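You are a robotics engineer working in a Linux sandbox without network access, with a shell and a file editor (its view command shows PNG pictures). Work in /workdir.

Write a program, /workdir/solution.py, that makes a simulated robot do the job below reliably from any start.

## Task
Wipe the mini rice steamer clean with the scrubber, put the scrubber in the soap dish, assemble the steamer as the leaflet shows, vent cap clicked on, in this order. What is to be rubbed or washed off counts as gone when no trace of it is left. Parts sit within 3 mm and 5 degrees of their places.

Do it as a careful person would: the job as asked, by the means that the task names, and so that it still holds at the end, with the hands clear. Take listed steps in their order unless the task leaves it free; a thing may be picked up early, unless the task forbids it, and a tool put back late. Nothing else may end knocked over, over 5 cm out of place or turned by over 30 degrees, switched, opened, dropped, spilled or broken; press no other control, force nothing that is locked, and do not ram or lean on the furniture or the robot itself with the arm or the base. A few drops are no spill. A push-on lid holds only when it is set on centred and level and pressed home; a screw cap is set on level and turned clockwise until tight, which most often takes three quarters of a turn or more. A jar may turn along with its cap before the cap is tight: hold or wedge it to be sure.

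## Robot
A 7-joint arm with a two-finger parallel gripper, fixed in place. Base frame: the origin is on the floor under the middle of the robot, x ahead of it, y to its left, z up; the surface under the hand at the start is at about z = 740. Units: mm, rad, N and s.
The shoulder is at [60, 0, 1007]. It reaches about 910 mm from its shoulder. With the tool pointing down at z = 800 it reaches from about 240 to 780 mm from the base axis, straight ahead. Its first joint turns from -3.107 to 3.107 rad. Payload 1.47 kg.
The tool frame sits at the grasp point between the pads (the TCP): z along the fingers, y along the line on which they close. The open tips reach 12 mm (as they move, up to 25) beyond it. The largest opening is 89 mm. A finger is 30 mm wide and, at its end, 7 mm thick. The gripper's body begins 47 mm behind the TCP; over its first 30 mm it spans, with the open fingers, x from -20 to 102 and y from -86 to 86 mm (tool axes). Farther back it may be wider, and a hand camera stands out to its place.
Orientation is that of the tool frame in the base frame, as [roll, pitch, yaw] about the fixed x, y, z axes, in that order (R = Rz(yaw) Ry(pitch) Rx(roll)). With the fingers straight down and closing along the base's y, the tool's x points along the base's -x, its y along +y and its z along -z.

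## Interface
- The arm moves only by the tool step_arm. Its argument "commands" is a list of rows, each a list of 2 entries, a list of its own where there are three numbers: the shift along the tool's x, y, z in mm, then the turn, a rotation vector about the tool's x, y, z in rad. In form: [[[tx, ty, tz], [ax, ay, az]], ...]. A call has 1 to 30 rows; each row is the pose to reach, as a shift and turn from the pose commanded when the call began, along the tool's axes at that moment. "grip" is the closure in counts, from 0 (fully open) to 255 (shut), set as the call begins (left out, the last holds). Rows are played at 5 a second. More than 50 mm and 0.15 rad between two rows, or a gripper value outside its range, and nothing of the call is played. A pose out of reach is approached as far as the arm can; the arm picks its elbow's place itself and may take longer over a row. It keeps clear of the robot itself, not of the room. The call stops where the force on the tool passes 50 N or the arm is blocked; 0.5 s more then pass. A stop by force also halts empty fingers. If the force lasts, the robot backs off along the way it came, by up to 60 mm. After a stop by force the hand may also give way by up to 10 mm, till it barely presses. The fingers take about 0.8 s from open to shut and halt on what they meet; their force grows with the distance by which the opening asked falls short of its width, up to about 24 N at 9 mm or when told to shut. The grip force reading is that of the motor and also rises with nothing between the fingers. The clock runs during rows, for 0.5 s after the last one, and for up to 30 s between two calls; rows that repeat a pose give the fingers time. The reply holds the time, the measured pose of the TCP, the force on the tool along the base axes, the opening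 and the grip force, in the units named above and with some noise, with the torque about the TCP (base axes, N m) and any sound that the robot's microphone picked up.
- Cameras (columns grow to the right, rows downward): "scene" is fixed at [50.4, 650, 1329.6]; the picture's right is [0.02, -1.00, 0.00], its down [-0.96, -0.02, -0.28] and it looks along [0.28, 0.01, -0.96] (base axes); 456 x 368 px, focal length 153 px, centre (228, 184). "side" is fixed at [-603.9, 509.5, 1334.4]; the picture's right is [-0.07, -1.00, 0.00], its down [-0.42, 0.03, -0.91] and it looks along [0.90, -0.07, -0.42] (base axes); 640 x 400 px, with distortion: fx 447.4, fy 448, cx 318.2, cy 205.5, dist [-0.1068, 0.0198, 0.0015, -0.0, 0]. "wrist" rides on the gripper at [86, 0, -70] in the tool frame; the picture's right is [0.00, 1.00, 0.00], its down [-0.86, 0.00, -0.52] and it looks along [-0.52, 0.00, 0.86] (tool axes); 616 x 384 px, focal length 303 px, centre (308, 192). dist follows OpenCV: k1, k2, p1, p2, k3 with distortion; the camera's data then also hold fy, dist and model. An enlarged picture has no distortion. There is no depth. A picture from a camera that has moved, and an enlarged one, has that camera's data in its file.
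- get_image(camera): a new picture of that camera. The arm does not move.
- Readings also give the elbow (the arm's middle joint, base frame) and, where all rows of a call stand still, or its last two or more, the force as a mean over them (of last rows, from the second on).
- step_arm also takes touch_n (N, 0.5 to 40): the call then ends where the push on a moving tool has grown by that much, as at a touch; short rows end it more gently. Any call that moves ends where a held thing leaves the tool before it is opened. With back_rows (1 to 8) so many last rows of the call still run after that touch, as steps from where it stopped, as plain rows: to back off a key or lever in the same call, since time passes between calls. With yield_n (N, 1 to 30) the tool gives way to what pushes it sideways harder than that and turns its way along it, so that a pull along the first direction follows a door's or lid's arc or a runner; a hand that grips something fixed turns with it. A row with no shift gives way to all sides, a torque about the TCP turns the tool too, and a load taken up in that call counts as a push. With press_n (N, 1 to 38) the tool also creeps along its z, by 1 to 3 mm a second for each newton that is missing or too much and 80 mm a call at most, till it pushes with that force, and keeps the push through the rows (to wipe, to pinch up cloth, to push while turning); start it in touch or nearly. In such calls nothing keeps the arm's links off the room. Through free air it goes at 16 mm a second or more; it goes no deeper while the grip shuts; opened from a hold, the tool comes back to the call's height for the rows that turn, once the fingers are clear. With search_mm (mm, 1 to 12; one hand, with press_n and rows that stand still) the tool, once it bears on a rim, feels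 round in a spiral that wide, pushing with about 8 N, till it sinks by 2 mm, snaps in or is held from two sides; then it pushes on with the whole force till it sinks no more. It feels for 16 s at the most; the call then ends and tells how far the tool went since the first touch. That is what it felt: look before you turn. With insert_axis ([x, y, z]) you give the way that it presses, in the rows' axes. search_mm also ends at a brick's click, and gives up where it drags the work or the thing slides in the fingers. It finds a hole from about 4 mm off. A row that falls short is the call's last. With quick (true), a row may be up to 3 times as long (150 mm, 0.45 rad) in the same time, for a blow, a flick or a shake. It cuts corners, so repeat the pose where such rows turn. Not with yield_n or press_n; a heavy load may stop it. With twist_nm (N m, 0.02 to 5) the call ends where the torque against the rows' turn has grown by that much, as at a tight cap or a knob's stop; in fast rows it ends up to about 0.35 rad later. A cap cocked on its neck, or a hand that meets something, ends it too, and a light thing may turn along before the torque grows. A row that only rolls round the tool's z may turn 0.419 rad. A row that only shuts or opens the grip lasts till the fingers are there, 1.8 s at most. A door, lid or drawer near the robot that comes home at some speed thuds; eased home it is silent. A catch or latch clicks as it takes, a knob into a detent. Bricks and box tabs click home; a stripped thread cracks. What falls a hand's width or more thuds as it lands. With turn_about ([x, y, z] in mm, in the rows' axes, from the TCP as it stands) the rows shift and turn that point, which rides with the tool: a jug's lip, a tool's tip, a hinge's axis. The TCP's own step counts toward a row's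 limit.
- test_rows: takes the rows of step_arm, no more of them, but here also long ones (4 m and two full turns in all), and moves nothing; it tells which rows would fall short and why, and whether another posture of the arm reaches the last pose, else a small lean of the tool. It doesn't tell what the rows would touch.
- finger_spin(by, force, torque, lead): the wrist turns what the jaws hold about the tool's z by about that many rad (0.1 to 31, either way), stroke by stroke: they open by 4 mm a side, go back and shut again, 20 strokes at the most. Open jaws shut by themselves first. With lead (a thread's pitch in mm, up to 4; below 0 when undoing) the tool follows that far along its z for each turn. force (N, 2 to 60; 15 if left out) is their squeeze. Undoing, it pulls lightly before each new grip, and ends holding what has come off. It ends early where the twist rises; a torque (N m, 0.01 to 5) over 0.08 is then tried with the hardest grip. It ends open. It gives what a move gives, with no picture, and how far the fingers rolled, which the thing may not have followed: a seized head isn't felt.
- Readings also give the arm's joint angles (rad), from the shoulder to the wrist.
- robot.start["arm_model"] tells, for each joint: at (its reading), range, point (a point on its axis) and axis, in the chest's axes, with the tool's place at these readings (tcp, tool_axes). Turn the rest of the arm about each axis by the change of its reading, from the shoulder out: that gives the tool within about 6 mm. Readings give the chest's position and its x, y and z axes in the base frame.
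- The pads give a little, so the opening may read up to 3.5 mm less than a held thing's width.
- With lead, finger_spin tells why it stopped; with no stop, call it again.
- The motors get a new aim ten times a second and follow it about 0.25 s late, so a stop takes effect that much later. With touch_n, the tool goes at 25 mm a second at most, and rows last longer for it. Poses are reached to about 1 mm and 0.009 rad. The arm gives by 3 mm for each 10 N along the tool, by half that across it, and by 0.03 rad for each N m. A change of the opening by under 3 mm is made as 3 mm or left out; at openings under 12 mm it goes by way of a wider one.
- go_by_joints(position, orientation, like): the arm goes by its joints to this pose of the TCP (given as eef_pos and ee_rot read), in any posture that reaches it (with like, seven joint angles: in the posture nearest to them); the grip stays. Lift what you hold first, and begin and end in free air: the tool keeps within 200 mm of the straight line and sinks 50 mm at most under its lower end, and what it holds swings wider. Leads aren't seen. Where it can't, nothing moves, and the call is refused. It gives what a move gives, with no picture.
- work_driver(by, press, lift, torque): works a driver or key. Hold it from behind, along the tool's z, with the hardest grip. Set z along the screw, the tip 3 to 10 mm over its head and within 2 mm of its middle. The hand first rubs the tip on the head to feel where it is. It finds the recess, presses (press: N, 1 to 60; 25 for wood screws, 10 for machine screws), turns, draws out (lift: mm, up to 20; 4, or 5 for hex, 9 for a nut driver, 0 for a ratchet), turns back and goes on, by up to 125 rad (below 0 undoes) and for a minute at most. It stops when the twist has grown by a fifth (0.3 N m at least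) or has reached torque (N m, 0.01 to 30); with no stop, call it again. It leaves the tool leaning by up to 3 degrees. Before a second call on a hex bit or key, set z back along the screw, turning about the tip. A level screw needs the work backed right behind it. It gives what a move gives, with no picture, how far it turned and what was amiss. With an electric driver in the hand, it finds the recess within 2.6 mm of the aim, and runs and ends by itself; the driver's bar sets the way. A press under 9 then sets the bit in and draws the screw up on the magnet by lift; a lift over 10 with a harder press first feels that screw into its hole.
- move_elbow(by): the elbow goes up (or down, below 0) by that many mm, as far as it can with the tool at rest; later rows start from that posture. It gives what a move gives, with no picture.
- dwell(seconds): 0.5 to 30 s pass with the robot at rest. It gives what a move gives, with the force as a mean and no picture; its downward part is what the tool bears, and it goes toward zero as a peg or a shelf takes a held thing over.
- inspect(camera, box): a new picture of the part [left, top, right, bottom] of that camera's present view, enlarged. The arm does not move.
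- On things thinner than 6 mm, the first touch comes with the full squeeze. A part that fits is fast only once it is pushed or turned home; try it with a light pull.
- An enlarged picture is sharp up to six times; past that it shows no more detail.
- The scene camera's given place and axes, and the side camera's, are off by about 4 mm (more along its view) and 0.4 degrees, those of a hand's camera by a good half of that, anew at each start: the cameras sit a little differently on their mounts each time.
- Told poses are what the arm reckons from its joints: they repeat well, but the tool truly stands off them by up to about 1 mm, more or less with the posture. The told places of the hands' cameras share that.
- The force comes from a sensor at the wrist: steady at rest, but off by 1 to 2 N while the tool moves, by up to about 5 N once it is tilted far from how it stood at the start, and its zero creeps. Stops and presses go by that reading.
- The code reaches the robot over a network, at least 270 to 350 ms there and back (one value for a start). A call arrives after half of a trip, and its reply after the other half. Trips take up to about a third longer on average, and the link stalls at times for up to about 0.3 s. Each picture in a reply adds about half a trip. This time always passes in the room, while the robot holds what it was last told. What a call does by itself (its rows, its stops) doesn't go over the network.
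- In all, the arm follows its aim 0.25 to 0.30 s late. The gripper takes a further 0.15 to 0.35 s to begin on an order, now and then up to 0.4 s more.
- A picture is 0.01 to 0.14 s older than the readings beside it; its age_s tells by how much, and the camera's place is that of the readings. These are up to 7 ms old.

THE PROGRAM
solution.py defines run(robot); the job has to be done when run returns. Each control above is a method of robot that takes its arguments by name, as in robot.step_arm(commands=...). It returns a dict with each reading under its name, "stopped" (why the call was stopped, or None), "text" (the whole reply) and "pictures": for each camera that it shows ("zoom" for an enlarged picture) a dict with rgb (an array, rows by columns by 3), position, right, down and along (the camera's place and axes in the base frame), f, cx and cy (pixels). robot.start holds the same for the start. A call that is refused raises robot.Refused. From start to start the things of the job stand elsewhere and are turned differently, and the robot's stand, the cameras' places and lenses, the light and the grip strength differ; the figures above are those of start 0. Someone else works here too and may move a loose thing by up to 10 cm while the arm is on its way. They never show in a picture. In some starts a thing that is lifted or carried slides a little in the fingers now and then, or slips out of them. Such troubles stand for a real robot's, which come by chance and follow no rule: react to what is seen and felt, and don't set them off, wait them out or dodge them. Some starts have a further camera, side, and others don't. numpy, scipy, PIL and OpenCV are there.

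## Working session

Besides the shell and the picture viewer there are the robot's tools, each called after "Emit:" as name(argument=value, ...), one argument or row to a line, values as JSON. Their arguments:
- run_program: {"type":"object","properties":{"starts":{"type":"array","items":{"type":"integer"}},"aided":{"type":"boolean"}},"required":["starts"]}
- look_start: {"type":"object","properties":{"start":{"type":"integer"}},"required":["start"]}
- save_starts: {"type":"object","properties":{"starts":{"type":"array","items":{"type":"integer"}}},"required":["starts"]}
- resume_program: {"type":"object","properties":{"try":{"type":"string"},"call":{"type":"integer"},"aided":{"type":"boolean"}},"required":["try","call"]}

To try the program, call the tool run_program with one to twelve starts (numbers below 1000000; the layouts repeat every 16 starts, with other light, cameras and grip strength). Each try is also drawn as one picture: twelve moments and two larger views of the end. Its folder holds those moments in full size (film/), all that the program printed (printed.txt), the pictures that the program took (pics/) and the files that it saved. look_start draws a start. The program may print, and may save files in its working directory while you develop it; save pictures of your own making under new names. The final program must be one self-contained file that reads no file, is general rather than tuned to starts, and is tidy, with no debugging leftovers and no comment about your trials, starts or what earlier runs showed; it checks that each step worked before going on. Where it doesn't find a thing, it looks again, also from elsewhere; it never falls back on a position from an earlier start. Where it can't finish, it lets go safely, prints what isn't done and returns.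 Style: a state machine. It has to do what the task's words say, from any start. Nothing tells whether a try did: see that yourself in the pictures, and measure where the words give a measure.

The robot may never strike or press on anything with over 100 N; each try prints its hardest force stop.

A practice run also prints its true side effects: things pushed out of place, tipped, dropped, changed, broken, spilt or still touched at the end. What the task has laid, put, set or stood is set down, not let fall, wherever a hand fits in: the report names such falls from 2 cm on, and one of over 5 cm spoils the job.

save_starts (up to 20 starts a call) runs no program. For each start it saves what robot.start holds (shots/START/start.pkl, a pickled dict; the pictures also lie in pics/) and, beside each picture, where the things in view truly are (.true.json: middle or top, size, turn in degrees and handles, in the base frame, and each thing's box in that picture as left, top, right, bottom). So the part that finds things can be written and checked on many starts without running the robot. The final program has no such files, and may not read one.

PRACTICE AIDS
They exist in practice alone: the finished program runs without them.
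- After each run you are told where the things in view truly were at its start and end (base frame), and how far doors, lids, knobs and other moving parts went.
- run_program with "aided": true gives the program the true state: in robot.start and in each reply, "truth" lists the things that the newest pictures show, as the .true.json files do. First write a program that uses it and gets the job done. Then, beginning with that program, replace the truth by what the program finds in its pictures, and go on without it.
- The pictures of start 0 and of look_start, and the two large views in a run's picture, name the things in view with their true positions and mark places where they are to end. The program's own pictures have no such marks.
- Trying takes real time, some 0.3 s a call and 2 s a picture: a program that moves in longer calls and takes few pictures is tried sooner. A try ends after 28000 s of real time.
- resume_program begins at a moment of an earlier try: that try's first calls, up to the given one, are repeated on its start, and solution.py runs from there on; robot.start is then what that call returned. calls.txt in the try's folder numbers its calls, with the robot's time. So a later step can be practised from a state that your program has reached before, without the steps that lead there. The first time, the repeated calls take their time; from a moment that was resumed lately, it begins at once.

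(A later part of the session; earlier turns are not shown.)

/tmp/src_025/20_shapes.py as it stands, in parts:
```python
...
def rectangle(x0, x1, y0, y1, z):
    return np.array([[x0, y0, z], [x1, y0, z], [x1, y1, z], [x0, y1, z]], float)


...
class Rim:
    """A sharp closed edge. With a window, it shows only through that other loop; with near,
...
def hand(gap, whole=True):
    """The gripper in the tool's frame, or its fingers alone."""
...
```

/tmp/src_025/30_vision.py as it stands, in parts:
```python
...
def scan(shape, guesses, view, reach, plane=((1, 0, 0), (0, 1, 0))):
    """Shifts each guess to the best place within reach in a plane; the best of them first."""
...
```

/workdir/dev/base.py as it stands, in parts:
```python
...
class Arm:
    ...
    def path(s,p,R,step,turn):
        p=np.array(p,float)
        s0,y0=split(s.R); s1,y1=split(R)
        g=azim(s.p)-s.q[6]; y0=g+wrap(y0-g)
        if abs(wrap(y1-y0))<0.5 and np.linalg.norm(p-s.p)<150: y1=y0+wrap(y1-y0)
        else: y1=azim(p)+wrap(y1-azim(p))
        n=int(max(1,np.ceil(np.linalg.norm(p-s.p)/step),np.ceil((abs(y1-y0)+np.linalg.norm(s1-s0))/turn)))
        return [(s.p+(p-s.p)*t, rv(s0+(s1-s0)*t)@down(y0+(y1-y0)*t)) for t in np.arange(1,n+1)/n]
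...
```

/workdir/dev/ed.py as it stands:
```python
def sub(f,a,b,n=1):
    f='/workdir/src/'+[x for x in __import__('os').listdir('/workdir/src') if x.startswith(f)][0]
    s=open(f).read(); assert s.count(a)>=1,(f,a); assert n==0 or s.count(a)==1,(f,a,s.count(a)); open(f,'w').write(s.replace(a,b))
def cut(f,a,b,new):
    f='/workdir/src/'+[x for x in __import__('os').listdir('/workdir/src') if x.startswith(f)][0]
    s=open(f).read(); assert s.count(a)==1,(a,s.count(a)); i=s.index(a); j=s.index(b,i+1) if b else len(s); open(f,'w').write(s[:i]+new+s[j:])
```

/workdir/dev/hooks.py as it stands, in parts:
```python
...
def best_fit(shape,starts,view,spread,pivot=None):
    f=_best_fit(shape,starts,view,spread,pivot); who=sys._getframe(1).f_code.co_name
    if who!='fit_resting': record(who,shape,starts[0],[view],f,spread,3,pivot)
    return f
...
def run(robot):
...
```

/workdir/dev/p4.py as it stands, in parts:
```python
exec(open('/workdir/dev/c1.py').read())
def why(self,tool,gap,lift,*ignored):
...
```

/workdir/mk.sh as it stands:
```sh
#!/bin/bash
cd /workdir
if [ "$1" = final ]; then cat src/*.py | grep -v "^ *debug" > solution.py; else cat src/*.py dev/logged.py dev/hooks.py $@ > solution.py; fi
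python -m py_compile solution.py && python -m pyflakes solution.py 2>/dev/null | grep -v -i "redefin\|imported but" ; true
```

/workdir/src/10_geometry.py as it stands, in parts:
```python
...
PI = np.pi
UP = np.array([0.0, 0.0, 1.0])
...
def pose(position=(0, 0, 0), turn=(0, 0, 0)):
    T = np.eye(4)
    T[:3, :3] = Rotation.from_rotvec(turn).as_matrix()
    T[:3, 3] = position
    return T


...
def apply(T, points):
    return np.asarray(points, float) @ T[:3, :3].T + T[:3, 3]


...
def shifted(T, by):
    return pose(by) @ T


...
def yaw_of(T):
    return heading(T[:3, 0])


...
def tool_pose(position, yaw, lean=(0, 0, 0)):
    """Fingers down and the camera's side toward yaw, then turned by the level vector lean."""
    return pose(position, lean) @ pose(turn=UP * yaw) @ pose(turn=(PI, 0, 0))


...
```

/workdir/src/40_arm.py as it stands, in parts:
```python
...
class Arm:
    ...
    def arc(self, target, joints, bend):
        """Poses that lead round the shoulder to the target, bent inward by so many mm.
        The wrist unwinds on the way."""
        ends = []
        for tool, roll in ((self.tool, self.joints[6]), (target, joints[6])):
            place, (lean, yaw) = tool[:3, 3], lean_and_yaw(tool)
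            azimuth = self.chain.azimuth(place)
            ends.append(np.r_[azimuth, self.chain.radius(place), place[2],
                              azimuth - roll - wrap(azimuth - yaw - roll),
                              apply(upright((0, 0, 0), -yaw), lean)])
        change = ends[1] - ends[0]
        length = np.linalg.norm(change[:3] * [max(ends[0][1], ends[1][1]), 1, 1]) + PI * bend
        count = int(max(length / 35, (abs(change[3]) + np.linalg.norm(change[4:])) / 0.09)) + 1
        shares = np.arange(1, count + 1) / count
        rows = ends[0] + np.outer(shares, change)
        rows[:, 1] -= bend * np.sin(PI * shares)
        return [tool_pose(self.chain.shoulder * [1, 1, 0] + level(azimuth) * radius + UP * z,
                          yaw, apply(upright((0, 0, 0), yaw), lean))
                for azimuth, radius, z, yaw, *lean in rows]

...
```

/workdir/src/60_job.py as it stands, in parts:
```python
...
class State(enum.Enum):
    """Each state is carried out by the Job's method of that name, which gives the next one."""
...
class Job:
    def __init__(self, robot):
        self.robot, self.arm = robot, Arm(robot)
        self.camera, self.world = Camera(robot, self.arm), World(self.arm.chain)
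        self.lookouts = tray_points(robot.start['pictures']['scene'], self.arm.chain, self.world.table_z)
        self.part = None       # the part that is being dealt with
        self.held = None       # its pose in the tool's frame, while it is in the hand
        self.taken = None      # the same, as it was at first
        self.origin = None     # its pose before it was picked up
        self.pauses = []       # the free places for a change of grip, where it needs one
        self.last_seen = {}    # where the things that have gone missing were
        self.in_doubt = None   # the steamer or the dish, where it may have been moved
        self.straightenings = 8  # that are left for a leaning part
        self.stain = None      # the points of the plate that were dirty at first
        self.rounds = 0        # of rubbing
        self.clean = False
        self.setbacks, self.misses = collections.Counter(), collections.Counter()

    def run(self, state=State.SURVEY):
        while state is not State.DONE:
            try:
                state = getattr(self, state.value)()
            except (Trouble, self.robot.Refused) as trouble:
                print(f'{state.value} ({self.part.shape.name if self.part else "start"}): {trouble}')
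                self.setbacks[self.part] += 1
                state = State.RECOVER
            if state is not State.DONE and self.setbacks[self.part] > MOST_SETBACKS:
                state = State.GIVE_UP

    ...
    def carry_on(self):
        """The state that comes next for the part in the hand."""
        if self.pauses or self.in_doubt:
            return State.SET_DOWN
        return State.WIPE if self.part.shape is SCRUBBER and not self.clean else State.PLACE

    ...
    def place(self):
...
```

```bash
cd /workdir && sed -n 1300,1724p solution.py
```

```text
    def go_to(self, tool):
        if np.linalg.norm((tool - self.arm.tool)[:2, 3]) > 30 or angle_between(tool, self.arm.tool) > 0.25:
            self.rise()
            *way, perch = self.way_up(tool)
            self.arm.swing_to(perch)
            if way:
                self.arm.follow(line(self.arm.tool, way.pop(), 35) + way[::-1])
        if distance(self.arm.tool, tool) > 2 or angle_between(tool, self.arm.tool) > 0.01:
            self.arm.move(tool)

    def go_look(self, point, away, ways):
        """Points the camera at a point in the first of the ways (yaw, lean) that is in reach."""
        for turn, lean in ways:
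            tool = self.camera.aim(point, away, self.arm.chain.azimuth(point) + turn, lean)
            if self.arm.chain.posture(tool, 0.08) is not None:
                self.go_to(tool)
                return True
        return False

    # ----- finding things

    def look_for(self, shapes, points):
        """Looks down on one point after another till the shapes have been found."""
        for point in points:
            missing = [shape for shape in shapes if shape not in self.world.poses]
            if missing and self.go_look(point, 420, [(0, STRAIGHT_DOWN), (0, 0.27), (0, 0)]):
                view = self.camera.wide(self.world.others(), balance=True)
                for shape in missing:
                    z = self.world.table_z + 2 * (shape not in (STEAMER, DISH))  # parts may be on a tray
                    fits = [found for found in detect(shape, view, z)
                            if self.world.clearance(shape, found.pose) > -4]
                    if fits:
                        self.world.poses[shape] = max(fits, key=lambda found: found.share).pose
                        view.screens.append((shape, self.world.poses[shape]))
        return all(shape in self.world.poses for shape in shapes)

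    def further_lookouts(self):
        outward = level(self.arm.chain.azimuth(self.lookouts[0]))
        return [point + outward * by for by in (-130, 130) for point in self.lookouts]

    def calibrate(self):
        """Looks at the steamer from several sides, to place both it and the camera."""
        guess, views = self.world.poses.pop(STEAMER), []
        for way in (-1.57, STRAIGHT_DOWN), (-1.75, 0), (1.75, 0), (0, STRAIGHT_DOWN):
            if self.go_look(apply(guess, UP * DECK_Z), 230, [way]):
                views.append(self.camera.wide())
        if len(views) > 2:
            guess = fit_resting(STEAMER, guess, views[-1], 8).pose
            found = self.camera.calibrate(STEAMER, guess, views)
            if found.good(0.8):
                self.world.poses[STEAMER], self.world.table_z = found.pose, found.pose[2, 3]
                return
        raise Trouble('the steamer does not show clearly')

    def lose(self, shape, why):
        self.last_seen[shape] = apply(self.world.poses.pop(shape), shape.middle)
        raise Trouble(f'the {shape.name} {why}')

    def give_back(self, why):
        self.pauses = [(0, self.origin)]
        raise Trouble(why)

    def picture_of(self, shape, where, margin):
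        screens = self.world.others(shape)
        if self.held is not None and shape is not self.part.shape:
            screens.append((self.part.shape, self.arm.tool @ self.held))
        return self.camera.close_up(apply(where, shape.points), margin, screens)

    def measure_held(self):
        """Finds how the part sits in the fingers now, and tells how far it has slid."""
        self.arm.rest()
        if not self.grips():
            raise Trouble('it has slipped out of the fingers')
        part, tool = self.part, self.arm.tool
        pinch = np.array([0, 0, fingertip(self.arm.gap) - part.depth])
        guess, pads = tool @ self.held, tool @ pose(pinch)
        view = self.picture_of(part.shape, guess, 15 + 100 * part.sag)
        found = None
        for reach, pitches in (14, [0]), (24, np.arange(-5, 6) * 0.06):
            guesses = [pads @ pose(turn=(sag, pitch, 0)) @ inverse(pads) @ guess
                       for sag in np.arange(-part.sag, part.sag + 0.01, 0.05) for pitch in pitches]
            guesses = [guess] + scan(part.shape, guesses, view, reach, tool[:3, [0, 2]].T)[:3]
            other = best_fit(part.shape, guesses, view, (4, 0.5, 4, part.sag / 2 + 0.015, 0.03, 0.015), pads)
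            if found is None or other.good(found.share + 0.12, 15):
                found = other
            if found.good(0.8, 15):
                break
        if not found.good(0.5, 15):
            self.give_back('it does not show clearly in the hand')
        self.held = inverse(tool) @ found.pose
        if (apply(self.held @ inverse(self.taken), pinch) - pinch)[2] > 13:
            self.give_back('it has slid too far')
        return np.linalg.norm(apply(found.pose, part.shape.points) - apply(guess, part.shape.points), axis=1).max()

    def measure_base(self, shape, spread):
        """Finds again the thing that is to take the part."""
        guess = self.world.poses[shape]
        found = fit(shape, guess, [self.picture_of(shape, guess, 10)],
                    (spread, spread, 0.4, 0, 0, spread / 100 if shape.symmetry else 0), 2 * spread)
        if found.good(0.5):
            self.world.update(shape, found.pose)
        elif found.count > 15 and found.share < 0.35:
            self.in_doubt = root_of(shape)
            raise Trouble(f'the {shape.name} is no longer where it was')

    # ----- handling

    def grips(self):
        return abs(self.arm.gap - self.part.width) < 6

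    def lower(self, goal, force):
        """Lowers the held part till it touches; tells how far over the goal that is."""
        self.arm.slide(raised(goal, -6) @ inverse(self.held), 3, touch_n=force)
        if not self.grips():
            raise Trouble('it has slipped out of the fingers')
        return (self.arm.tool @ self.held - goal)[2, 3]

    def let_go(self):
        arm, part = self.arm, self.part
        self.world.poses[part.shape] = arm.tool @ self.held
        dip = abs(arm.tool[2, 1]) * part.spare / 2  # of the lower finger as it opens
        if part.drop and dip > 2:
            arm.move(raised(arm.tool, dip))
        self.held = None
        arm.set_gap(part.width + part.spare)

    def carry_on(self):
        """The state that comes next for the part in the hand."""
        if self.pauses or self.in_doubt:
            return State.SET_DOWN
        return State.WIPE if self.part.shape is SCRUBBER and not self.clean else State.PLACE

    def nearest_seat(self):
        part, world = self.part, self.world
        return min((world.poses[part.base] @ seat for seat in world.seats(part)),
                   key=lambda seat: angle_between(seat, world.poses[part.shape]))

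    # ----- the states

    def survey(self):
        if not self.look_for([STEAMER], self.lookouts + self.further_lookouts()):
            raise Trouble('the steamer is not to be seen')
        self.calibrate()
        self.look_for(SHAPES, self.lookouts + self.further_lookouts())
        self.world.note_area()
        return State.CHOOSE

    def choose(self):
        to_do = [part for part in PARTS if part not in self.world.placed]
        if not to_do:
            self.rise()
            print('The steamer is clean and assembled.')
            return State.DONE
        self.part = to_do[0]
        if self.part.shape not in self.world.poses or self.part.base not in self.world.poses:
            return State.SEARCH
        return State.RELOCATE if self.in_doubt else State.PICK

    def search(self):
        wanted = [shape for shape in (self.part.shape, self.part.base) if shape not in self.world.poses]
        points = [self.last_seen[shape] for shape in wanted if shape in self.last_seen]
        aside = 50 * level(2.4 * self.setbacks[self.part])
        self.arm.set_gap(Arm.OPEN)
        points += [point + aside for point in self.lookouts + self.further_lookouts()]
        if not self.look_for(wanted, points):
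            raise Trouble('not to be seen')
        return State.CHOOSE

    def relocate(self):
        """Finds the steamer, with all that sits on it, or the dish near where it was."""
        root = self.in_doubt
        whole, guess = self.world.assembly(root), self.world.poses[root]
        self.arm.set_gap(Arm.OPEN)
        for way in (0, STRAIGHT_DOWN), (-1.2, 0.27), (1.2, 0.27), (0, 0):
            if self.go_look(apply(guess, UP * whole.height), 330, [way]):
                view = self.camera.wide()
                fits = [fit_resting(whole, where, view, 16) for where in scan(
                    whole, [turned(whole, guess, yaw) for yaw in (0, 0.4, -0.4)], view, 110)]
                found = max(fits, key=lambda found: found.share)
                on_table = raised(found.pose, (guess - found.pose)[2, 3])
                found = fit(whole, on_table, [view], (2, 2, 0, 0, 0, 0.02), 2)
                if found.good(0.7):
                    self.world.update(root, found.pose)
                    self.in_doubt = None
                    return State.CHOOSE
        raise Trouble(f'the {root.name} is not to be seen')

    def pick(self):
        part, arm, world = self.part, self.arm, self.world
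        shape, where = part.shape, world.poses[part.shape]
        tool, self.pauses = world.plan(part)
        if tool is None:
            self.lose(shape, 'cannot be taken where it is')
        grasp = inverse(where) @ tool
        over = apply(where, shape.points)[:, 2].max() + 12 - apply(tool, hand(round(part.opening)).points)[:, 2].min()

        arm.set_gap(part.opening)
        self.go_to(backed(tool, 100))
        far = self.picture_of(shape, where, 20)
        turns = bool(shape.symmetry)
        first = fit(shape, where, [far], (6, 6, 2.5, 0, 0, 0.1 * turns), 6)
        if not first.good(0.6):
            self.lose(shape, 'is no longer where it was')
        arm.move(backed(first.pose @ grasp, over))
        near = self.picture_of(shape, first.pose, 10)
        spread = (2, 2, 1.5, 0, 0, 0.03 * turns)
        second = fit(shape, first.pose, [near], spread, 3)
        if not second.good(0.55):
            self.lose(shape, 'is no longer where it was')
        if distance(first.pose, second.pose) < 3:
            second = fit(shape, second.pose, [far, near], spread, 1.5)
        world.poses[shape] = where = second.pose
        if apply(where, shape.points)[:, 2].min() < world.table_z + 12:
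            self.origin = where
            if tilt_of(where) < 0.1:
                world.vacated[shape] = where[:3, 3]

        tool = where @ grasp
        arm.align(backed(tool, over))
        if not arm.slide(tool, 4, touch_n=5):
            if distance(arm.tool, tool) > 3:
                world.shunned.append(tool)
                self.lose(shape, 'is in the way of the fingers')
            arm.move(backed(arm.tool, 1.5))
        arm.set_gap(0)
        if not self.grips():
            world.shunned.append(tool)
            self.lose(shape, 'is not between the fingers')
        self.held = self.taken = inverse(arm.tool) @ world.poses.pop(shape)
        arm.move(raised(arm.tool, 30), 10)
        self.measure_held()
        self.rise()
        return self.carry_on()

    def wipe(self):
        """One look at the plate, and one round of rubbing unless it has come clean."""
        steamer = self.world.poses[STEAMER]
        yaw = self.arm.chain.azimuth(steamer[:3, 3])
        plate = upright(apply(steamer, UP * PLATE_Z), yaw)
        self.go_to(tool_pose(apply(plate, (-85, 80, 310)), yaw, lean_toward(yaw, 0.18)))
        self.measure_base(STEAMER, 2.5)
        plate[:3, 3] = apply(self.world.poses[STEAMER], UP * PLATE_Z)
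        spots = stains(self.camera.close_up(apply(plate, circle(PLATE_RADIUS, 0)), 8,
                                            [(SCRUBBER, self.arm.tool @ self.held)]), plate)
        if self.rounds >= 2 and len(spots) < 4:
            self.clean = True
            return self.carry_on()
        if self.rounds >= 4 + self.setbacks[self.part]:
            raise Trouble('the stain does not come off')
        if self.stain is None:
            self.stain = spots if len(spots) > 50 else circle(PLATE_RADIUS, 0)
        path = strokes(np.vstack([self.stain, spots]))

        def hand_at(point):
            tool = tool_pose((0, 0, 0), yaw)
            tool = pose(turn=swing((tool @ self.held)[:3, 2], UP)) @ tool
            return shifted(tool, apply(plate, point) - (tool @ self.held)[:3, 3])

        self.go_to(raised(hand_at(path[0]), 100))
        self.measure_held()
        self.arm.move(raised(hand_at(path[0]), 100))
        self.arm.slide(raised(hand_at(path[0]), 12), 5, touch_n=6)
        if abs(self.lower(hand_at(path[0]) @ self.held, 3)) > 10:
            raise Trouble('it does not reach the plate')
        for first in range(0, len(path), 30):
            height = (self.arm.tool - hand_at(path[0]))[2, 3]
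            if not self.arm.play([raised(hand_at(point), height) for point in path[first:first + 30]],
                                 press_n=6):
                raise Trouble('it is caught on something')
        self.rounds += 1
        self.arm.move(raised(self.arm.tool, 25), 10)
        return State.WIPE

    def set_down(self):
        """Sets the part down on the table, to take it again in another way or later."""
        cost, goal = self.world.best_pause(self.part, self.held, self.pauses)
        if cost == np.inf:
            goal = self.origin
        self.go_to(raised(goal, 50) @ inverse(self.held))
        leeway = 35
        with contextlib.suppress(Trouble):  # where it does not show, the touch alone has to do
            self.measure_held()
            leeway = 12
        self.arm.move(raised(goal, leeway + 3) @ inverse(self.held))
        if self.lower(goal, 3) > leeway:
            raise Trouble('something is in the way')
        self.let_go()
        self.world.poses[self.part.shape] = goal
        self.setbacks[self.part] += 1
        return State.CHOOSE

    def place(self):
        part, arm, world = self.part, self.arm, self.world
        cost, seat = world.best_seat(part, self.held)
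        if cost == np.inf:
            self.give_back('its place is out of reach with this grip')

        def over_seat(height):
            return raised(world.poses[part.base] @ seat, height) @ inverse(self.held)

        hover = part.hover
        while hover > part.entry + 10 and arm.chain.posture(over_seat(hover), 0.04) is None:
            hover -= 4
        self.go_to(over_seat(hover))
        self.measure_base(part.base, 2.5)
        self.measure_held()
        for _ in range(3):
            arm.move(over_seat(part.entry + 6), 10)
            if self.measure_held() < 2.5:
                break
        self.measure_base(part.base, 0.7)
        aside = apply(upright((0, 0, 0), lean_and_yaw(arm.tool)[1]), NUDGES[self.misses[part] % len(NUDGES)])
        aside -= part.creep * (world.poses[part.base] @ seat)[:3, 1]
        arm.align(shifted(over_seat(part.entry + 6), aside))
        arm.sounds.clear()
        goal = shifted(world.poses[part.base] @ seat, aside)
        short = self.lower(goal, 4)
        if short < -3.5:  # it has been pushed up between the pads
            self.measure_held()
            short = (arm.tool @ self.held - goal)[2, 3]
            if short > 2:
                short = self.lower(goal, 4)
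        if not -4.5 < short < part.drop + 4:
            self.misses[part] += 1
            self.in_doubt = None if self.misses[part] % 4 else root_of(part.base)
            raise Trouble('it does not go into its place')
        self.let_go()
        return State.PUSH if part.clicks else State.STRAIGHTEN if part.leans else State.CHECK

    def push(self):
        """Presses on the part with shut fingers, ever harder, till it is heard to snap home."""
        part, arm = self.part, self.arm
        top = apply(self.world.poses[part.shape], UP * part.shape.height)
        tool = tool_pose(top + UP * fingertip(0), lean_and_yaw(arm.tool)[1])
        arm.move(raised(arm.tool, 28))
        arm.set_gap(12)
        arm.move(raised(tool, 8))
        arm.align(raised(tool, 8))
        arm.slide(raised(tool, -5), 2, touch_n=3)
        for force in (12, 20, 28, 36):
            arm.play([arm.tool] * 8, press_n=force)
            if re.search('snap|click', ' '.join(arm.sounds)):
                self.world.placed.append(part)
                arm.move(raised(tool, 10))
                return State.CHOOSE
        raise Trouble('it does not click')

    def check(self):
        part, world, shape, seat = self.part, self.world, self.part.shape, self.nearest_seat()
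        leans = (0, 0.035, -0.035, 0.07, -0.07) if part.leans else (0,)
        guesses = [seat @ pose(turn=(0, lean, 0)) for lean in leans]
        spread = (2, 2, 2, 0.03, 0.03, 0.03 * bool(shape.symmetry))
        self.arm.move(backed(self.arm.tool, 55))
        found = best_fit(shape, guesses, self.picture_of(shape, seat, 15), spread)
        for turn in 0, 1.2, -1.2:
            if not found.good() and self.go_look(apply(seat, shape.middle), 270, [(turn, 0.27), (turn, 0)]):
                found = best_fit(shape, guesses, self.picture_of(shape, seat, 15), spread)
        if not found.good():
            self.lose(shape, 'is not to be seen in its place')
        away = apply(found.pose, shape.middle) - apply(seat, shape.middle)
        aside = np.linalg.norm(away[:2])
        world.poses[shape] = found.pose
        if part.leans and 1.8 < aside < 8 and self.straightenings > 0:
            return State.STRAIGHTEN
        if aside > part.play or abs(away[2]) > 3 or angle_between(seat, found.pose) > 0.085:
            raise Trouble('it does not sit right')
        world.poses[shape] = shifted(seat, away)
        world.placed.append(part)
        return State.CHOOSE

    def straighten(self):
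        """Shuts the pads on the flat sides of a part that leans in its place."""
        arm, shape, seat, gap = self.arm, self.part.shape, self.nearest_seat(), 40
        tools = [tool_pose(apply(seat, UP * (shape.height - 10)), yaw_of(seat) + side * PI / 2) for side in (1, -1)]
        cost, tool = cheapest([(self.world.cost(tool, gap, 50, shape), tool) for tool in tools])
        self.straightenings = self.straightenings - 1 if cost < np.inf else 0
        if cost == np.inf:
            return State.CHECK
        self.go_to(raised(tool, 50))
        arm.set_gap(gap)
        if not arm.slide(tool, 4, touch_n=4):
            raise Trouble('it is in the way of the fingers')
        arm.rest()
        arm.align(tool)
        arm.set_gap(0)
        arm.set_gap(arm.gap + 3.3)  # it comes to rest while it cannot yet tip
        arm.set_gap(gap)
        return State.CHECK

    def recover(self):
        arm, part, world = self.arm, self.part, self.world
        arm.rest()
        if self.held is not None and self.grips():
            return self.carry_on()
        lost, self.held = self.held, None
        if part is not None:
            arm.set_gap(max(arm.gap, part.width + part.spare))
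        if lost is not None:
            where = arm.tool @ lost
            self.last_seen[part.shape] = np.r_[where[:2, 3], world.table_z]
            to_seat = (world.poses[part.base] @ part.seat - where)[:3, 3]
            if np.linalg.norm(to_seat[:2]) < 15:  # it may have fallen into its place
                world.poses[part.shape] = raised(where, to_seat[2])
                if not part.clicks:
                    return State.CHECK
        self.rise()
        return State.SURVEY if world.area is None else State.CHOOSE

    def give_up(self):
        """Puts back what is in the hand, and draws the hand clear."""
        with contextlib.suppress(Trouble, self.robot.Refused):
            if self.held is not None and self.grips():
                self.go_to(raised(self.origin, 25) @ inverse(self.held))
                self.lower(raised(self.origin, -10), 3)
        with contextlib.suppress(Trouble, self.robot.Refused):
            self.arm.set_gap(self.arm.gap + 12)
            self.held = None
            self.rise()
        left = [f'placing the {part.shape.name}' for part in PARTS if part not in self.world.placed]
        print('Not done:', ', '.join(['wiping the steamer'] * (not self.clean) + left))
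        return State.DONE


def run(robot):
    Job(robot).run()
```

```bash
cd /workdir && cat dev/ed.py && grep -n "JOB.run\|def run" dev/hooks.py dev/logged.py && awk 'length>110 {print FILENAME": "FNR": "length": "$0}' src/*.py && grep -n "debug" src/*.py
```

```text
def sub(f,a,b,n=1):
    f='/workdir/src/'+[x for x in __import__('os').listdir('/workdir/src') if x.startswith(f)][0]
    s=open(f).read(); assert s.count(a)>=1,(f,a); assert n==0 or s.count(a)==1,(f,a,s.count(a)); open(f,'w').write(s.replace(a,b))
def cut(f,a,b,new):
    f='/workdir/src/'+[x for x in __import__('os').listdir('/workdir/src') if x.startswith(f)][0]
    s=open(f).read(); assert s.count(a)==1,(a,s.count(a)); i=s.index(a); j=s.index(b,i+1) if b else len(s); open(f,'w').write(s[:i]+new+s[j:])
dev/hooks.py:78:def run(robot):
dev/hooks.py:84:        JOB.run(State(name))
dev/hooks.py:86:        JOB=Job(R); JOB.run()
src/10_geometry.py: 128: 113:     return [shifted(start, shift * share) @ pose(turn=turn * share) for share in np.arange(1, count + 1) / count]
src/20_shapes.py: 196: 112:     [Rim(rectangle(-8.7, 0.4, -27, 27, 54.9), -1), Rim(rectangle(-11.7, 3.15, -29.8, 29.8, 54.9), 1, near=True),
src/40_arm.py: 228: 112:         alone = [best_fit(shape, scan(shape, [guess], view, 16), view, (8, 8, 6, 0, 0, 0.03)) for view in views]
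src/60_job.py: 33: 113:     points = np.stack(np.meshgrid(np.arange(-150, 900, 8), np.arange(-900, 900, 8), [z]), axis=-1).reshape(-1, 3)
src/60_job.py: 43: 111:     ends = [np.percentile(tray, (3, 97), axis=0).mean(axis=0) @ axes for tray in (points[side], points[~side])]
src/60_job.py: 215: 115:         return np.linalg.norm(apply(found.pose, part.shape.points) - apply(guess, part.shape.points), axis=1).max()
src/60_job.py: 317: 118:         over = apply(where, shape.points)[:, 2].max() + 12 - apply(tool, hand(round(part.opening)).points)[:, 2].min()
src/60_job.py: 485: 193:         debug(f'away {aside:.1f},{away[2]:.1f}', (inverse(world.poses[part.base]) @ found.pose)[:3, 3].round(1), np.degrees(turn_of(inverse(seat) @ found.pose)).round(1), round(found.share, 2))
src/60_job.py: 498: 116:         tools = [tool_pose(apply(seat, UP * (shape.height - 10)), yaw_of(seat) + side * PI / 2) for side in (1, -1)]
src/60_job.py:54:    debug_plate(view, rgb, redness - median_filter(redness, 21))
src/60_job.py:445:        debug(f'short by {short:.1f}')
src/60_job.py:485:        debug(f'away {aside:.1f},{away[2]:.1f}', (inverse(world.poses[part.base]) @ found.pose)[:3, 3].round(1), np.degrees(turn_of(inverse(seat) @ found.pose)).round(1), round(found.share, 2))
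```

```bash
cd /workdir && cat > dev/z1.py <<'EOF'
import sys; sys.path.insert(0,'/workdir/dev')
from ed import *
sub('10','''    return [shifted(start, shift * share) @ pose(turn=turn * share) for share in np.arange(1, count + 1) / count]''',
'''    shares = np.arange(1, count + 1) / count
    return [shifted(start, shift * share) @ pose(turn=turn * share) for share in shares]''')
sub('20','''    [Rim(rectangle(-8.7, 0.4, -27, 27, 54.9), -1), Rim(rectangle(-11.7, 3.15, -29.8, 29.8, 54.9), 1, near=True),
''','''    [Rim(rectangle(-8.7, 0.4, -27, 27, 54.9), -1),
     Rim(rectangle(-11.7, 3.15, -29.8, 29.8, 54.9), 1, near=True),
''')
sub('40','''        alone = [best_fit(shape, scan(shape, [guess], view, 16), view, (8, 8, 6, 0, 0, 0.03)) for view in views]''',
'''        alone = [best_fit(shape, scan(shape, [guess], view, 16), view, (8, 8, 6, 0, 0, 0.03))
                 for view in views]''')
sub('60','''    points = np.stack(np.meshgrid(np.arange(-150, 900, 8), np.arange(-900, 900, 8), [z]), axis=-1).reshape(-1, 3)
''','''    grid = np.meshgrid(np.arange(-150, 900, 8), np.arange(-900, 900, 8), [z])
    points = np.stack(grid, axis=-1).reshape(-1, 3)
''')
sub('60','''    ends = [np.percentile(tray, (3, 97), axis=0).mean(axis=0) @ axes for tray in (points[side], points[~side])]''',
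'''    ends = [np.percentile(tray, (3, 97), axis=0).mean(axis=0) @ axes
            for tray in (points[side], points[~side])]''')
sub('60','''        return np.linalg.norm(apply(found.pose, part.shape.points) - apply(guess, part.shape.points), axis=1).max()''',
'''        slid = apply(found.pose, part.shape.points) - apply(guess, part.shape.points)
        return np.linalg.norm(slid, axis=1).max()''')
sub('60','''        over = apply(where, shape.points)[:, 2].max() + 12 - apply(tool, hand(round(part.opening)).points)[:, 2].min()
''','''        fingertips_z = apply(tool, hand(round(part.opening)).points)[:, 2].min()
        over = apply(where, shape.points)[:, 2].max() + 12 - fingertips_z
''')
sub('60','''        tools = [tool_pose(apply(seat, UP * (shape.height - 10)), yaw_of(seat) + side * PI / 2) for side in (1, -1)]
''','''        top = apply(seat, UP * (shape.height - 10))
        tools = [tool_pose(top, yaw_of(seat) + side * PI / 2) for side in (1, -1)]
''')
# recover guard
sub('60','''            if np.linalg.norm(to_seat[:2]) < 15:  # it may have fallen into its place
''','''            if np.linalg.norm(to_seat[:2]) < 15 and self.carry_on() is State.PLACE:  # it may be in place
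''')
sub('60','''    def run(self, state=State.SURVEY):
''','''    def run(self):
        state = State.SURVEY
''')
cut('60','''        self.part = None       # the part that is being dealt with''','''        self.clean = False''',
'''        self.part = None         # the part that is being dealt with
        self.held = None         # its pose in the tool's frame, while it is in the hand
        self.taken = None        # the same, as it was at first
        self.origin = None       # its pose before it was picked up
        self.pauses = []         # the free places for a change of grip, where it needs one
        self.last_seen = {}      # where the things that have gone missing were
        self.in_doubt = None     # the steamer or the dish, where it may have been moved
        self.straightenings = 8  # that are left for a leaning part
        self.stain = None        # the points of the plate that were dirty at first
        self.rounds = 0          # of rubbing
''')
for name,doc in [('survey','Finds the steamer, calibrates the camera on it, and finds the other things.'),
 ('choose','Turns to the first part that is not in its place yet.'),
 ('search','Looks for a missing thing where it was last seen, and then all over the table.'),
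 ('pick','Measures the part twice on the way down, takes it, and sees that it is held.'),
 ('place','Lines the part up over its place, lowers it by touch, and lets go once it is in.'),
 ('check','Sees whether the part that was let go sits in its place.'),
 ('recover','Goes on with a part that is still held; otherwise frees the hand and starts the step anew.')]:
    sub('60',f'    def {name}(self):\n',f'    def {name}(self):\n        """{doc}"""\n')
EOF
python dev/z1.py && sed -n 70,95p dev/hooks.py
```

```text
            try: r=f(self)
            except Exception as e: log('!!',repr(e) if isinstance(e,Trouble) else traceback.format_exc()); raise
            if name=='survey':
                log('   ','; '.join('%s %s %.0f'%(s.name,w[:3,3].round(0),np.degrees(yaw_of(w))) for s,w in self.world.poses.items()))
            if STOP_AFTER and STOP_AFTER(self,name): return State.DONE
            return r
        return g
    setattr(Job,_s.value,_w(getattr(Job,_s.value),_s.value))
def run(robot):
    global JOB
    R=Logged(robot)
    if RESUME:
        JOB,name=_load(open(RESUME,'rb').read(),R,{}); R.n=int(os.path.basename(RESUME)[:-4])
        if PATCH: PATCH(JOB)
        JOB.run(State(name))
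    else:
        JOB=Job(R); JOB.run()
def debug(*a): log('##',JOB.part.shape.name if JOB.part else '',*a)
```

```bash
cd /workdir && sed -i "s/        JOB.run(State(name))/        JOB.survey=lambda: (JOB.__dict__.pop('survey'), State(name))[1]; JOB.run()/" dev/hooks.py && ./mk.sh final && awk 'length>110 {print FILENAME": "FNR": "length}' solution.py; wc -l solution.py; grep -n "debug\|open(\|pickle\|truth" solution.py; cp solution.py v/final_a.py; python -c "import solution"
```

```text
1740 solution.py
```

Emit:
run_program(
  starts=[49,50,51,52,53,54,55,56],
)

```text
start 49: the program ran to its end; ended at 786 s after 408 calls; force stops 0; side effects: none; picture: runs/031_start49/film.png
truly, at the start (base frame, mm): scrubber middle [549.0, 252.0, 809.0], turned 85.0 degrees; mini rice steamer middle [470.0, 65.0, 812.0], turned -90.0 degrees; wand dish top [277.0, 95.0, 744.0], turned 52.0 degrees; mini steamer pot middle [322.0, 321.0, 787.0], turned 85.0 degrees; steam basket middle [330.0, -294.0, 761.0], turned 90.0 degrees; sealing ring middle [511.0, -198.0, 752.0], turned 90.0 degrees; mini steamer lid middle [500.0, 401.0, 776.0], turned 23.0 degrees; steam valve middle [368.0, 457.0, 754.0], turned 85.0 degrees; drip cup middle [286.0, -38.0, 764.0], turned -147.0 degrees; paddle holder middle [289.0, 461.0, 771.0], turned -20.0 degrees; mini rice paddle middle [511.0, -338.0, 750.0], turned 39.0 degrees; vent cap middle [373.0, -174.0, 757.0], turned 90.0 degrees; dish tray middle [422.0, 367.0, 746.0], turned -95.0 degrees
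truly, at the end (base frame, mm): scrubber middle [278.0, 95.0, 809.0], turned 125.0 degrees; mini rice steamer middle [470.0, 65.0, 812.0], turned -90.0 degrees; wand dish top [277.0, 95.0, 744.0], turned 52.0 degrees; mini steamer pot middle [469.0, 68.0, 829.0], turned -21.0 degrees; steam basket middle [470.0, 69.0, 858.0], turned 150.0 degrees; sealing ring middle [469.0, 67.0, 870.0], turned 105.0 degrees; mini steamer lid middle [476.0, 68.0, 903.0], turned -91.0 degrees; steam valve middle [511.0, 68.0, 911.0], turned 61.0 degrees; drip cup middle [469.0, -40.0, 824.0], turned -90.0 degrees; paddle holder middle [469.0, 174.0, 823.0], turned -90.0 degrees; mini rice paddle middle [469.0, 179.0, 880.0], turned -90.0 degrees; vent cap middle [511.0, 67.0, 915.0], turned 135.0 degrees; dish tray middle [422.0, 367.0, 746.0], turned -95.0 degrees; soap dish middle [277.0, 95.0, 747.0], turned 52.0 degrees; leaflet middle [773.0, 1.0, 873.0], turned -83.0 degrees
The steamer is clean and assembled.

start 50: the program ran to its end; ended at 838 s after 425 calls; force stops 0; side effects: none; picture: runs/031_start50/film.png
truly, at the start (base frame, mm): scrubber middle [598.0, 208.0, 809.0], turned 90.0 degrees; mini rice steamer middle [522.0, 12.0, 812.0], turned -97.0 degrees; wand dish top [335.0, 10.0, 744.0], turned -90.0 degrees; mini steamer pot middle [365.0, 255.0, 787.0], turned 90.0 degrees; steam basket middle [374.0, -355.0, 761.0], turned 90.0 degrees; sealing ring middle [555.0, -260.0, 752.0], turned 90.0 degrees; mini steamer lid middle [535.0, 351.0, 776.0], turned 28.0 degrees; steam valve middle [398.0, 395.0, 754.0], turned 90.0 degrees; drip cup middle [328.0, -125.0, 764.0], turned 18.0 degrees; paddle holder middle [319.0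, 392.0, 771.0], turned -15.0 degrees; mini rice paddle middle [554.0, -400.0, 750.0], turned 39.0 degrees; vent cap middle [417.0, -235.0, 757.0], turned 90.0 degrees; soap dish middle [335.0, 10.0, 747.0], turned -90.0 degrees
truly, at the end (base frame, mm): scrubber middle [336.0, 10.0, 809.0], turned -45.0 degrees; mini rice steamer middle [522.0, 12.0, 812.0], turned -97.0 degrees; wand dish top [335.0, 10.0, 744.0], turned -90.0 degrees; mini steamer pot middle [521.0, 16.0, 829.0], turned -7.0 degrees; steam basket middle [523.0, 15.0, 858.0], turned 143.0 degrees; sealing ring middle [522.0, 15.0, 870.0], turned 113.0 degrees; mini steamer lid middle [528.0, 14.0, 903.0], turned -97.0 degrees; steam valve middle [563.0, 10.0, 911.0], turned 53.0 degrees; drip cup middle [509.0, -93.0, 824.0], turned -97.0 degrees; paddle holder middle [535.0, 121.0, 823.0], turned -97.0 degrees; mini rice paddle middle [535.0, 126.0, 880.0], turned -97.0 degrees; vent cap middle [563.0, 9.0, 915.0], turned 128.0 degrees; dish tray middle [460.0, 310.0, 746.0], turned -90.0 degrees; leaflet middle [838.0, 123.0, 873.0], turned -75.0 degrees; soap dish middle [335.0, 10.0, 747.0], turned -90.0 degrees
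The steamer is clean and assembled.

start 51: the program ran to its end; ended at 862 s after 450 calls; force stops 0; side effects: none; picture: runs/031_start51/film.png
truly, at the start (base frame, mm): scrubber middle [369.0, 650.0, 809.0], turned 137.0 degrees; mini rice steamer middle [424.0, 438.0, 812.0], turned -45.0 degrees; wand dish top [304.0, 305.0, 744.0], turned 162.0 degrees; mini steamer pot middle [176.0, 511.0, 787.0], turned 137.0 degrees; steam basket middle [580.0, 64.0, 761.0], turned 133.0 degrees; sealing ring middle [649.0, 257.0, 752.0], turned 133.0 degrees; mini steamer lid middle [221.0, 701.0, 776.0], turned 75.0 degrees; steam valve middle [96.0, 630.0, 754.0], turned 137.0 degrees; drip cup middle [400.0, 228.0, 764.0], turned -140.0 degrees; paddle holder middle [45.0, 570.0, 771.0], turned 32.0 degrees; mini rice paddle middle [743.0, 153.0, 750.0], turned 81.0 degrees; vent cap middle [481.0, 131.0, 757.0], turned -14.0 degrees; soap dish middle [304.0, 305.0, 747.0], turned 162.0 degrees
truly, at the end (base frame, mm): scrubber middle [305.0, 306.0, 809.0], turned -150.0 degrees; mini rice steamer middle [424.0, 438.0, 812.0], turned -45.0 degrees; wand dish top [305.0, 305.0, 744.0], turned 162.0 degrees; mini steamer pot middle [422.0, 441.0, 829.0], turned 63.0 degrees; steam basket middle [423.0, 441.0, 858.0], turned 178.0 degrees; sealing ring middle [421.0, 440.0, 870.0], turned 162.0 degrees; mini steamer lid middle [425.0, 444.0, 903.0], turned -45.0 degrees; steam valve middle [450.0, 469.0, 911.0], turned 114.0 degrees; drip cup middle [498.0, 364.0, 824.0], turned 135.0 degrees; paddle holder middle [346.0, 516.0, 823.0], turned -45.0 degrees; mini rice paddle middle [343.0, 520.0, 880.0], turned -45.0 degrees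; vent cap middle [450.0, 469.0, 915.0], turned 31.0 degrees; dish tray middle [200.0, 618.0, 746.0], turned -43.0 degrees; soap dish middle [305.0, 305.0, 747.0], turned 162.0 degrees; leaflet middle [677.0, 740.0, 873.0], turned -43.0 degrees
pick (valve): the valve is no longer where it was
The steamer is clean and assembled.

start 52: the program ran to its end; ended at 784 s after 418 calls; force stops 0; side effects: none; picture: runs/031_start52/film.png
truly, at the start (base frame, mm): scrubber middle [338.0, 627.0, 809.0], turned 131.0 degrees; mini rice steamer middle [419.0, 446.0, 812.0], turned -46.0 degrees; wand dish top [342.0, 274.0, 744.0], turned 156.0 degrees; mini steamer pot middle [131.0, 510.0, 787.0], turned 131.0 degrees; steam basket middle [571.0, 83.0, 761.0], turned 135.0 degrees; sealing ring middle [631.0, 278.0, 752.0], turned 135.0 degrees; mini steamer lid middle [196.0, 694.0, 776.0], turned 69.0 degrees; steam valve middle [64.0, 638.0, 754.0], turned 131.0 degrees; drip cup middle [448.0, 158.0, 768.0], turned 35.0 degrees; paddle holder middle [7.0, 583.0, 771.0], turned 26.0 degrees; mini rice paddle middle [730.0, 179.0, 750.0], turned 83.0 degrees; vent cap middle [516.0, 198.0, 757.0], turned 135.0 degrees
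truly, at the end (base frame, mm): scrubber middle [342.0, 274.0, 809.0], turned 48.0 degrees; mini rice steamer middle [419.0, 446.0, 812.0], turned -46.0 degrees; wand dish top [342.0, 274.0, 744.0], turned 156.0 degrees; mini steamer pot middle [416.0, 448.0, 829.0], turned 39.0 degrees; steam basket middle [417.0, 449.0, 858.0], turned 179.0 degrees; sealing ring middle [417.0, 447.0, 870.0], turned 163.0 degrees; mini steamer lid middle [422.0, 451.0, 903.0], turned -46.0 degrees; steam valve middle [448.0, 475.0, 911.0], turned 104.0 degrees; drip cup middle [492.0, 370.0, 824.0], turned -46.0 degrees; paddle holder middle [344.0, 525.0, 823.0], turned -46.0 degrees; mini rice paddle middle [340.0, 529.0, 880.0], turned -46.0 degrees; vent cap middle [448.0, 476.0, 915.0], turned 164.0 degrees; dish tray middle [167.0, 614.0, 746.0], turned -49.0 degrees; soap dish middle [342.0, 274.0, 747.0], turned 156.0 degrees
The steamer is clean and assembled.

start 53: the program ran to its end; ended at 742 s after 315 calls; force stops 0; side effects: none; picture: runs/031_start53/film.png
truly, at the start (base frame, mm): scrubber middle [541.0, 105.0, 809.0], turned 91.0 degrees; mini rice steamer middle [451.0, -85.0, 812.0], turned -92.0 degrees; wand dish top [276.0, -47.0, 744.0], turned -76.0 degrees; mini steamer pot middle [307.0, 149.0, 787.0], turned 91.0 degrees; steam basket middle [327.0, -447.0, 761.0], turned 87.0 degrees; sealing ring middle [513.0, -363.0, 752.0], turned 87.0 degrees; mini steamer lid middle [476.0, 248.0, 776.0], turned 29.0 degrees; steam valve middle [338.0, 290.0, 754.0], turned 91.0 degrees; drip cup middle [296.0, -197.0, 764.0], turned 99.0 degrees; paddle holder middle [260.0, 285.0, 771.0], turned -14.0 degrees; mini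 rice paddle middle [505.0, -503.0, 750.0], turned 36.0 degrees; vent cap middle [350.0, -333.0, 757.0], turned -126.0 degrees; dish tray middle [428.0, -398.0, 746.0], turned -93.0 degrees
truly, at the end (base frame, mm): scrubber middle [276.0, -47.0, 809.0], turned -60.0 degrees; mini rice steamer middle [451.0, -85.0, 812.0], turned -92.0 degrees; wand dish top [276.0, -47.0, 744.0], turned -76.0 degrees; mini steamer pot middle [238.0, 167.0, 794.0], turned 87.0 degrees; steam basket middle [327.0, -447.0, 761.0], turned 87.0 degrees; sealing ring middle [513.0, -363.0, 752.0], turned 87.0 degrees; mini steamer lid middle [476.0, 248.0, 776.0], turned 29.0 degrees; steam valve middle [338.0, 290.0, 754.0], turned 91.0 degrees; drip cup middle [296.0, -197.0, 764.0], turned 99.0 degrees; paddle holder middle [260.0, 285.0, 771.0], turned -14.0 degrees; mini rice paddle middle [505.0, -503.0, 750.0], turned 36.0 degrees; vent cap middle [350.0, -333.0, 757.0], turned -126.0 degrees; dish tray middle [401.0, 206.0, 746.0], turned -89.0 degrees; soap dish middle [276.0, -47.0, 747.0], turned -76.0 degrees; checked tea towel middle [559.0, 545.0, 761.0], its own corners [[548.0, 549.0, 741.0], [632.0, 611.0, 741.0], [516.0, 634.0, 741.0], [539.0, 378.0, 741.0]], 29% lying open
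pick (pot): stopped in row 8: the held thing left the tool; the commanded pose is now the measured one
pick (pot): the pot is no longer where it was
pick (pot): the pot is no longer where it was
pick (pot): the pot is no longer where it was
pick (pot): the pot is no longer where it was
pick (pot): the pot is no longer where it was
pick (pot): the pot is no longer where it was
pick (pot): the pot is no longer where it was
pick (pot): the pot is no longer where it was
pick (pot): the pot is no longer where it was
pick (pot): the pot is no longer where it was
pick (pot): the pot is no longer where it was
pick (pot): the pot is no longer where it was
pick (pot): the pot is no longer where it was
pick (pot): the pot is no longer where it was
pick (pot): the pot is no longer where it was
pick (pot): the pot is no longer where it was
Not done: placing the pot, placing the basket, placing the sealing ring, placing the lid, placing the valve, placing the vent cap, placing the drip cup, placing the paddle holder, placing the paddle

start 54: the program ran to its end; ended at 820 s after 427 calls; force stops 0; side effects: none; picture: runs/031_start54/film.png
truly, at the start (base frame, mm): scrubber middle [546.0, 150.0, 809.0], turned 88.0 degrees; mini rice steamer middle [472.0, -35.0, 812.0], turned -87.0 degrees; wand dish top [280.0, -13.0, 744.0], turned -15.0 degrees; mini steamer pot middle [315.0, 207.0, 787.0], turned 88.0 degrees; steam basket middle [330.0, -398.0, 761.0], turned 85.0 degrees; sealing ring middle [519.0, -319.0, 752.0], turned 85.0 degrees; mini steamer lid middle [489.0, 296.0, 776.0], turned 26.0 degrees; steam valve middle [354.0, 345.0, 754.0], turned 88.0 degrees; drip cup middle [322.0, -233.0, 768.0], turned 52.0 degrees; paddle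 holder middle [275.0, 345.0, 771.0], turned -17.0 degrees; mini rice paddle middle [507.0, -459.0, 750.0], turned 33.0 degrees; vent cap middle [383.0, -283.0, 757.0], turned 85.0 degrees; dish tray middle [413.0, 258.0, 746.0], turned -92.0 degrees
truly, at the end (base frame, mm): scrubber middle [280.0, -13.0, 809.0], turned 135.0 degrees; mini rice steamer middle [472.0, -35.0, 812.0], turned -87.0 degrees; wand dish top [280.0, -13.0, 744.0], turned -15.0 degrees; mini steamer pot middle [470.0, -31.0, 829.0], turned 17.0 degrees; steam basket middle [471.0, -30.0, 858.0], turned 135.0 degrees; sealing ring middle [472.0, -33.0, 870.0], turned 117.0 degrees; mini steamer lid middle [478.0, -33.0, 903.0], turned -88.0 degrees; steam valve middle [513.0, -31.0, 911.0], turned 48.0 degrees; drip cup middle [476.0, -139.0, 824.0], turned 93.0 degrees; paddle holder middle [466.0, 75.0, 823.0], turned -88.0 degrees; mini rice paddle middle [466.0, 80.0, 880.0], turned -88.0 degrees; vent cap middle [513.0, -31.0, 915.0], turned 118.0 degrees; dish tray middle [413.0, 258.0, 746.0], turned -92.0 degrees; soap dish middle [280.0, -13.0, 747.0], turned -15.0 degrees; leaflet middle [779.0, -21.0, 873.0], turned -79.0 degrees
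pick (basket): the basket is no longer where it was
The steamer is clean and assembled.

start 55: the program ran to its end; ended at 746 s after 406 calls; force stops 0; side effects: none; picture: runs/031_start55/film.png
truly, at the start (base frame, mm): scrubber middle [637.0, 195.0, 809.0], turned 88.0 degrees; mini rice steamer middle [514.0, 14.0, 812.0], turned -87.0 degrees; wand dish top [347.0, 52.0, 744.0], turned -94.0 degrees; mini steamer pot middle [406.0, 251.0, 787.0], turned 88.0 degrees; steam basket middle [367.0, -349.0, 761.0], turned 90.0 degrees; sealing ring middle [548.0, -254.0, 752.0], turned 90.0 degrees; mini steamer lid middle [579.0, 341.0, 776.0], turned 26.0 degrees; steam valve middle [444.0, 390.0, 754.0], turned 88.0 degrees; drip cup middle [352.0, -121.0, 764.0], turned 137.0 degrees; paddle holder middle [365.0, 389.0, 771.0], turned -17.0 degrees; mini rice paddle middle [548.0, -394.0, 750.0], turned 39.0 degrees; vent cap middle [395.0, -235.0, 757.0], turned 7.0 degrees; soap dish middle [347.0, 52.0, 747.0], turned -94.0 degrees
truly, at the end (base frame, mm): scrubber middle [347.0, 51.0, 809.0], turned 130.0 degrees; mini rice steamer middle [514.0, 14.0, 812.0], turned -87.0 degrees; wand dish top [347.0, 52.0, 744.0], turned -94.0 degrees; mini steamer pot middle [512.0, 17.0, 829.0], turned 2.0 degrees; steam basket middle [513.0, 18.0, 858.0], turned 138.0 degrees; sealing ring middle [513.0, 17.0, 870.0], turned 123.0 degrees; mini steamer lid middle [521.0, 17.0, 903.0], turned -88.0 degrees; steam valve middle [555.0, 18.0, 911.0], turned 47.0 degrees; drip cup middle [518.0, -91.0, 824.0], turned 93.0 degrees; paddle holder middle [507.0, 124.0, 823.0], turned -87.0 degrees; mini rice paddle middle [507.0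, 129.0, 880.0], turned -87.0 degrees; vent cap middle [556.0, 18.0, 915.0], turned 24.0 degrees; soap dish middle [347.0, 52.0, 747.0], turned -94.0 degrees; dish tray middle [503.0, 303.0, 746.0], turned -92.0 degrees; leaflet middle [842.0, -85.0, 873.0], turned -88.0 degrees
The steamer is clean and assembled.

start 56: the program ran to its end; ended at 798 s after 424 calls; force stops 0; side effects: none; picture: runs/031_start56/film.png
truly, at the start (base frame, mm): scrubber middle [282.0, 625.0, 809.0], turned 127.0 degrees; mini rice steamer middle [353.0, 438.0, 812.0], turned -45.0 degrees; wand dish top [257.0, 283.0, 744.0], turned 46.0 degrees; mini steamer pot middle [67.0, 522.0, 787.0], turned 127.0 degrees; steam basket middle [514.0, 82.0, 761.0], turned 133.0 degrees; sealing ring middle [583.0, 275.0, 752.0], turned 133.0 degrees; mini steamer lid middle [145.0, 701.0, 776.0], turned 65.0 degrees; steam valve middle [10.0, 654.0, 754.0], turned 127.0 degrees; drip cup middle [386.0, 198.0, 768.0], turned -33.0 degrees; paddle holder middle [-51.0, 604.0, 771.0], turned 22.0 degrees; mini rice paddle middle [678.0, 172.0, 750.0], turned 81.0 degrees; vent cap middle [475.0, 198.0, 757.0], turned -49.0 degrees
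truly, at the end (base frame, mm): scrubber middle [256.0, 282.0, 809.0], turned -164.0 degrees; mini rice steamer middle [353.0, 438.0, 812.0], turned -45.0 degrees; wand dish top [257.0, 283.0, 744.0], turned 46.0 degrees; mini steamer pot middle [351.0, 439.0, 829.0], turned 36.0 degrees; steam basket middle [352.0, 439.0, 858.0], turned 174.0 degrees; sealing ring middle [351.0, 441.0, 870.0], turned 162.0 degrees; mini steamer lid middle [356.0, 444.0, 903.0], turned -45.0 degrees; steam valve middle [381.0, 469.0, 911.0], turned 106.0 degrees; drip cup middle [427.0, 363.0, 824.0], turned -45.0 degrees; paddle holder middle [275.0, 516.0, 823.0], turned -45.0 degrees; mini rice paddle middle [271.0, 519.0, 880.0], turned -45.0 degrees; vent cap middle [381.0, 469.0, 915.0], turned -19.0 degrees; dish tray middle [110.0, 623.0, 746.0], turned -53.0 degrees; soap dish middle [257.0, 283.0, 747.0], turned 46.0 degrees; leaflet middle [600.0, 670.0, 873.0], turned -53.0 degrees
The steamer is clean and assembled.
```

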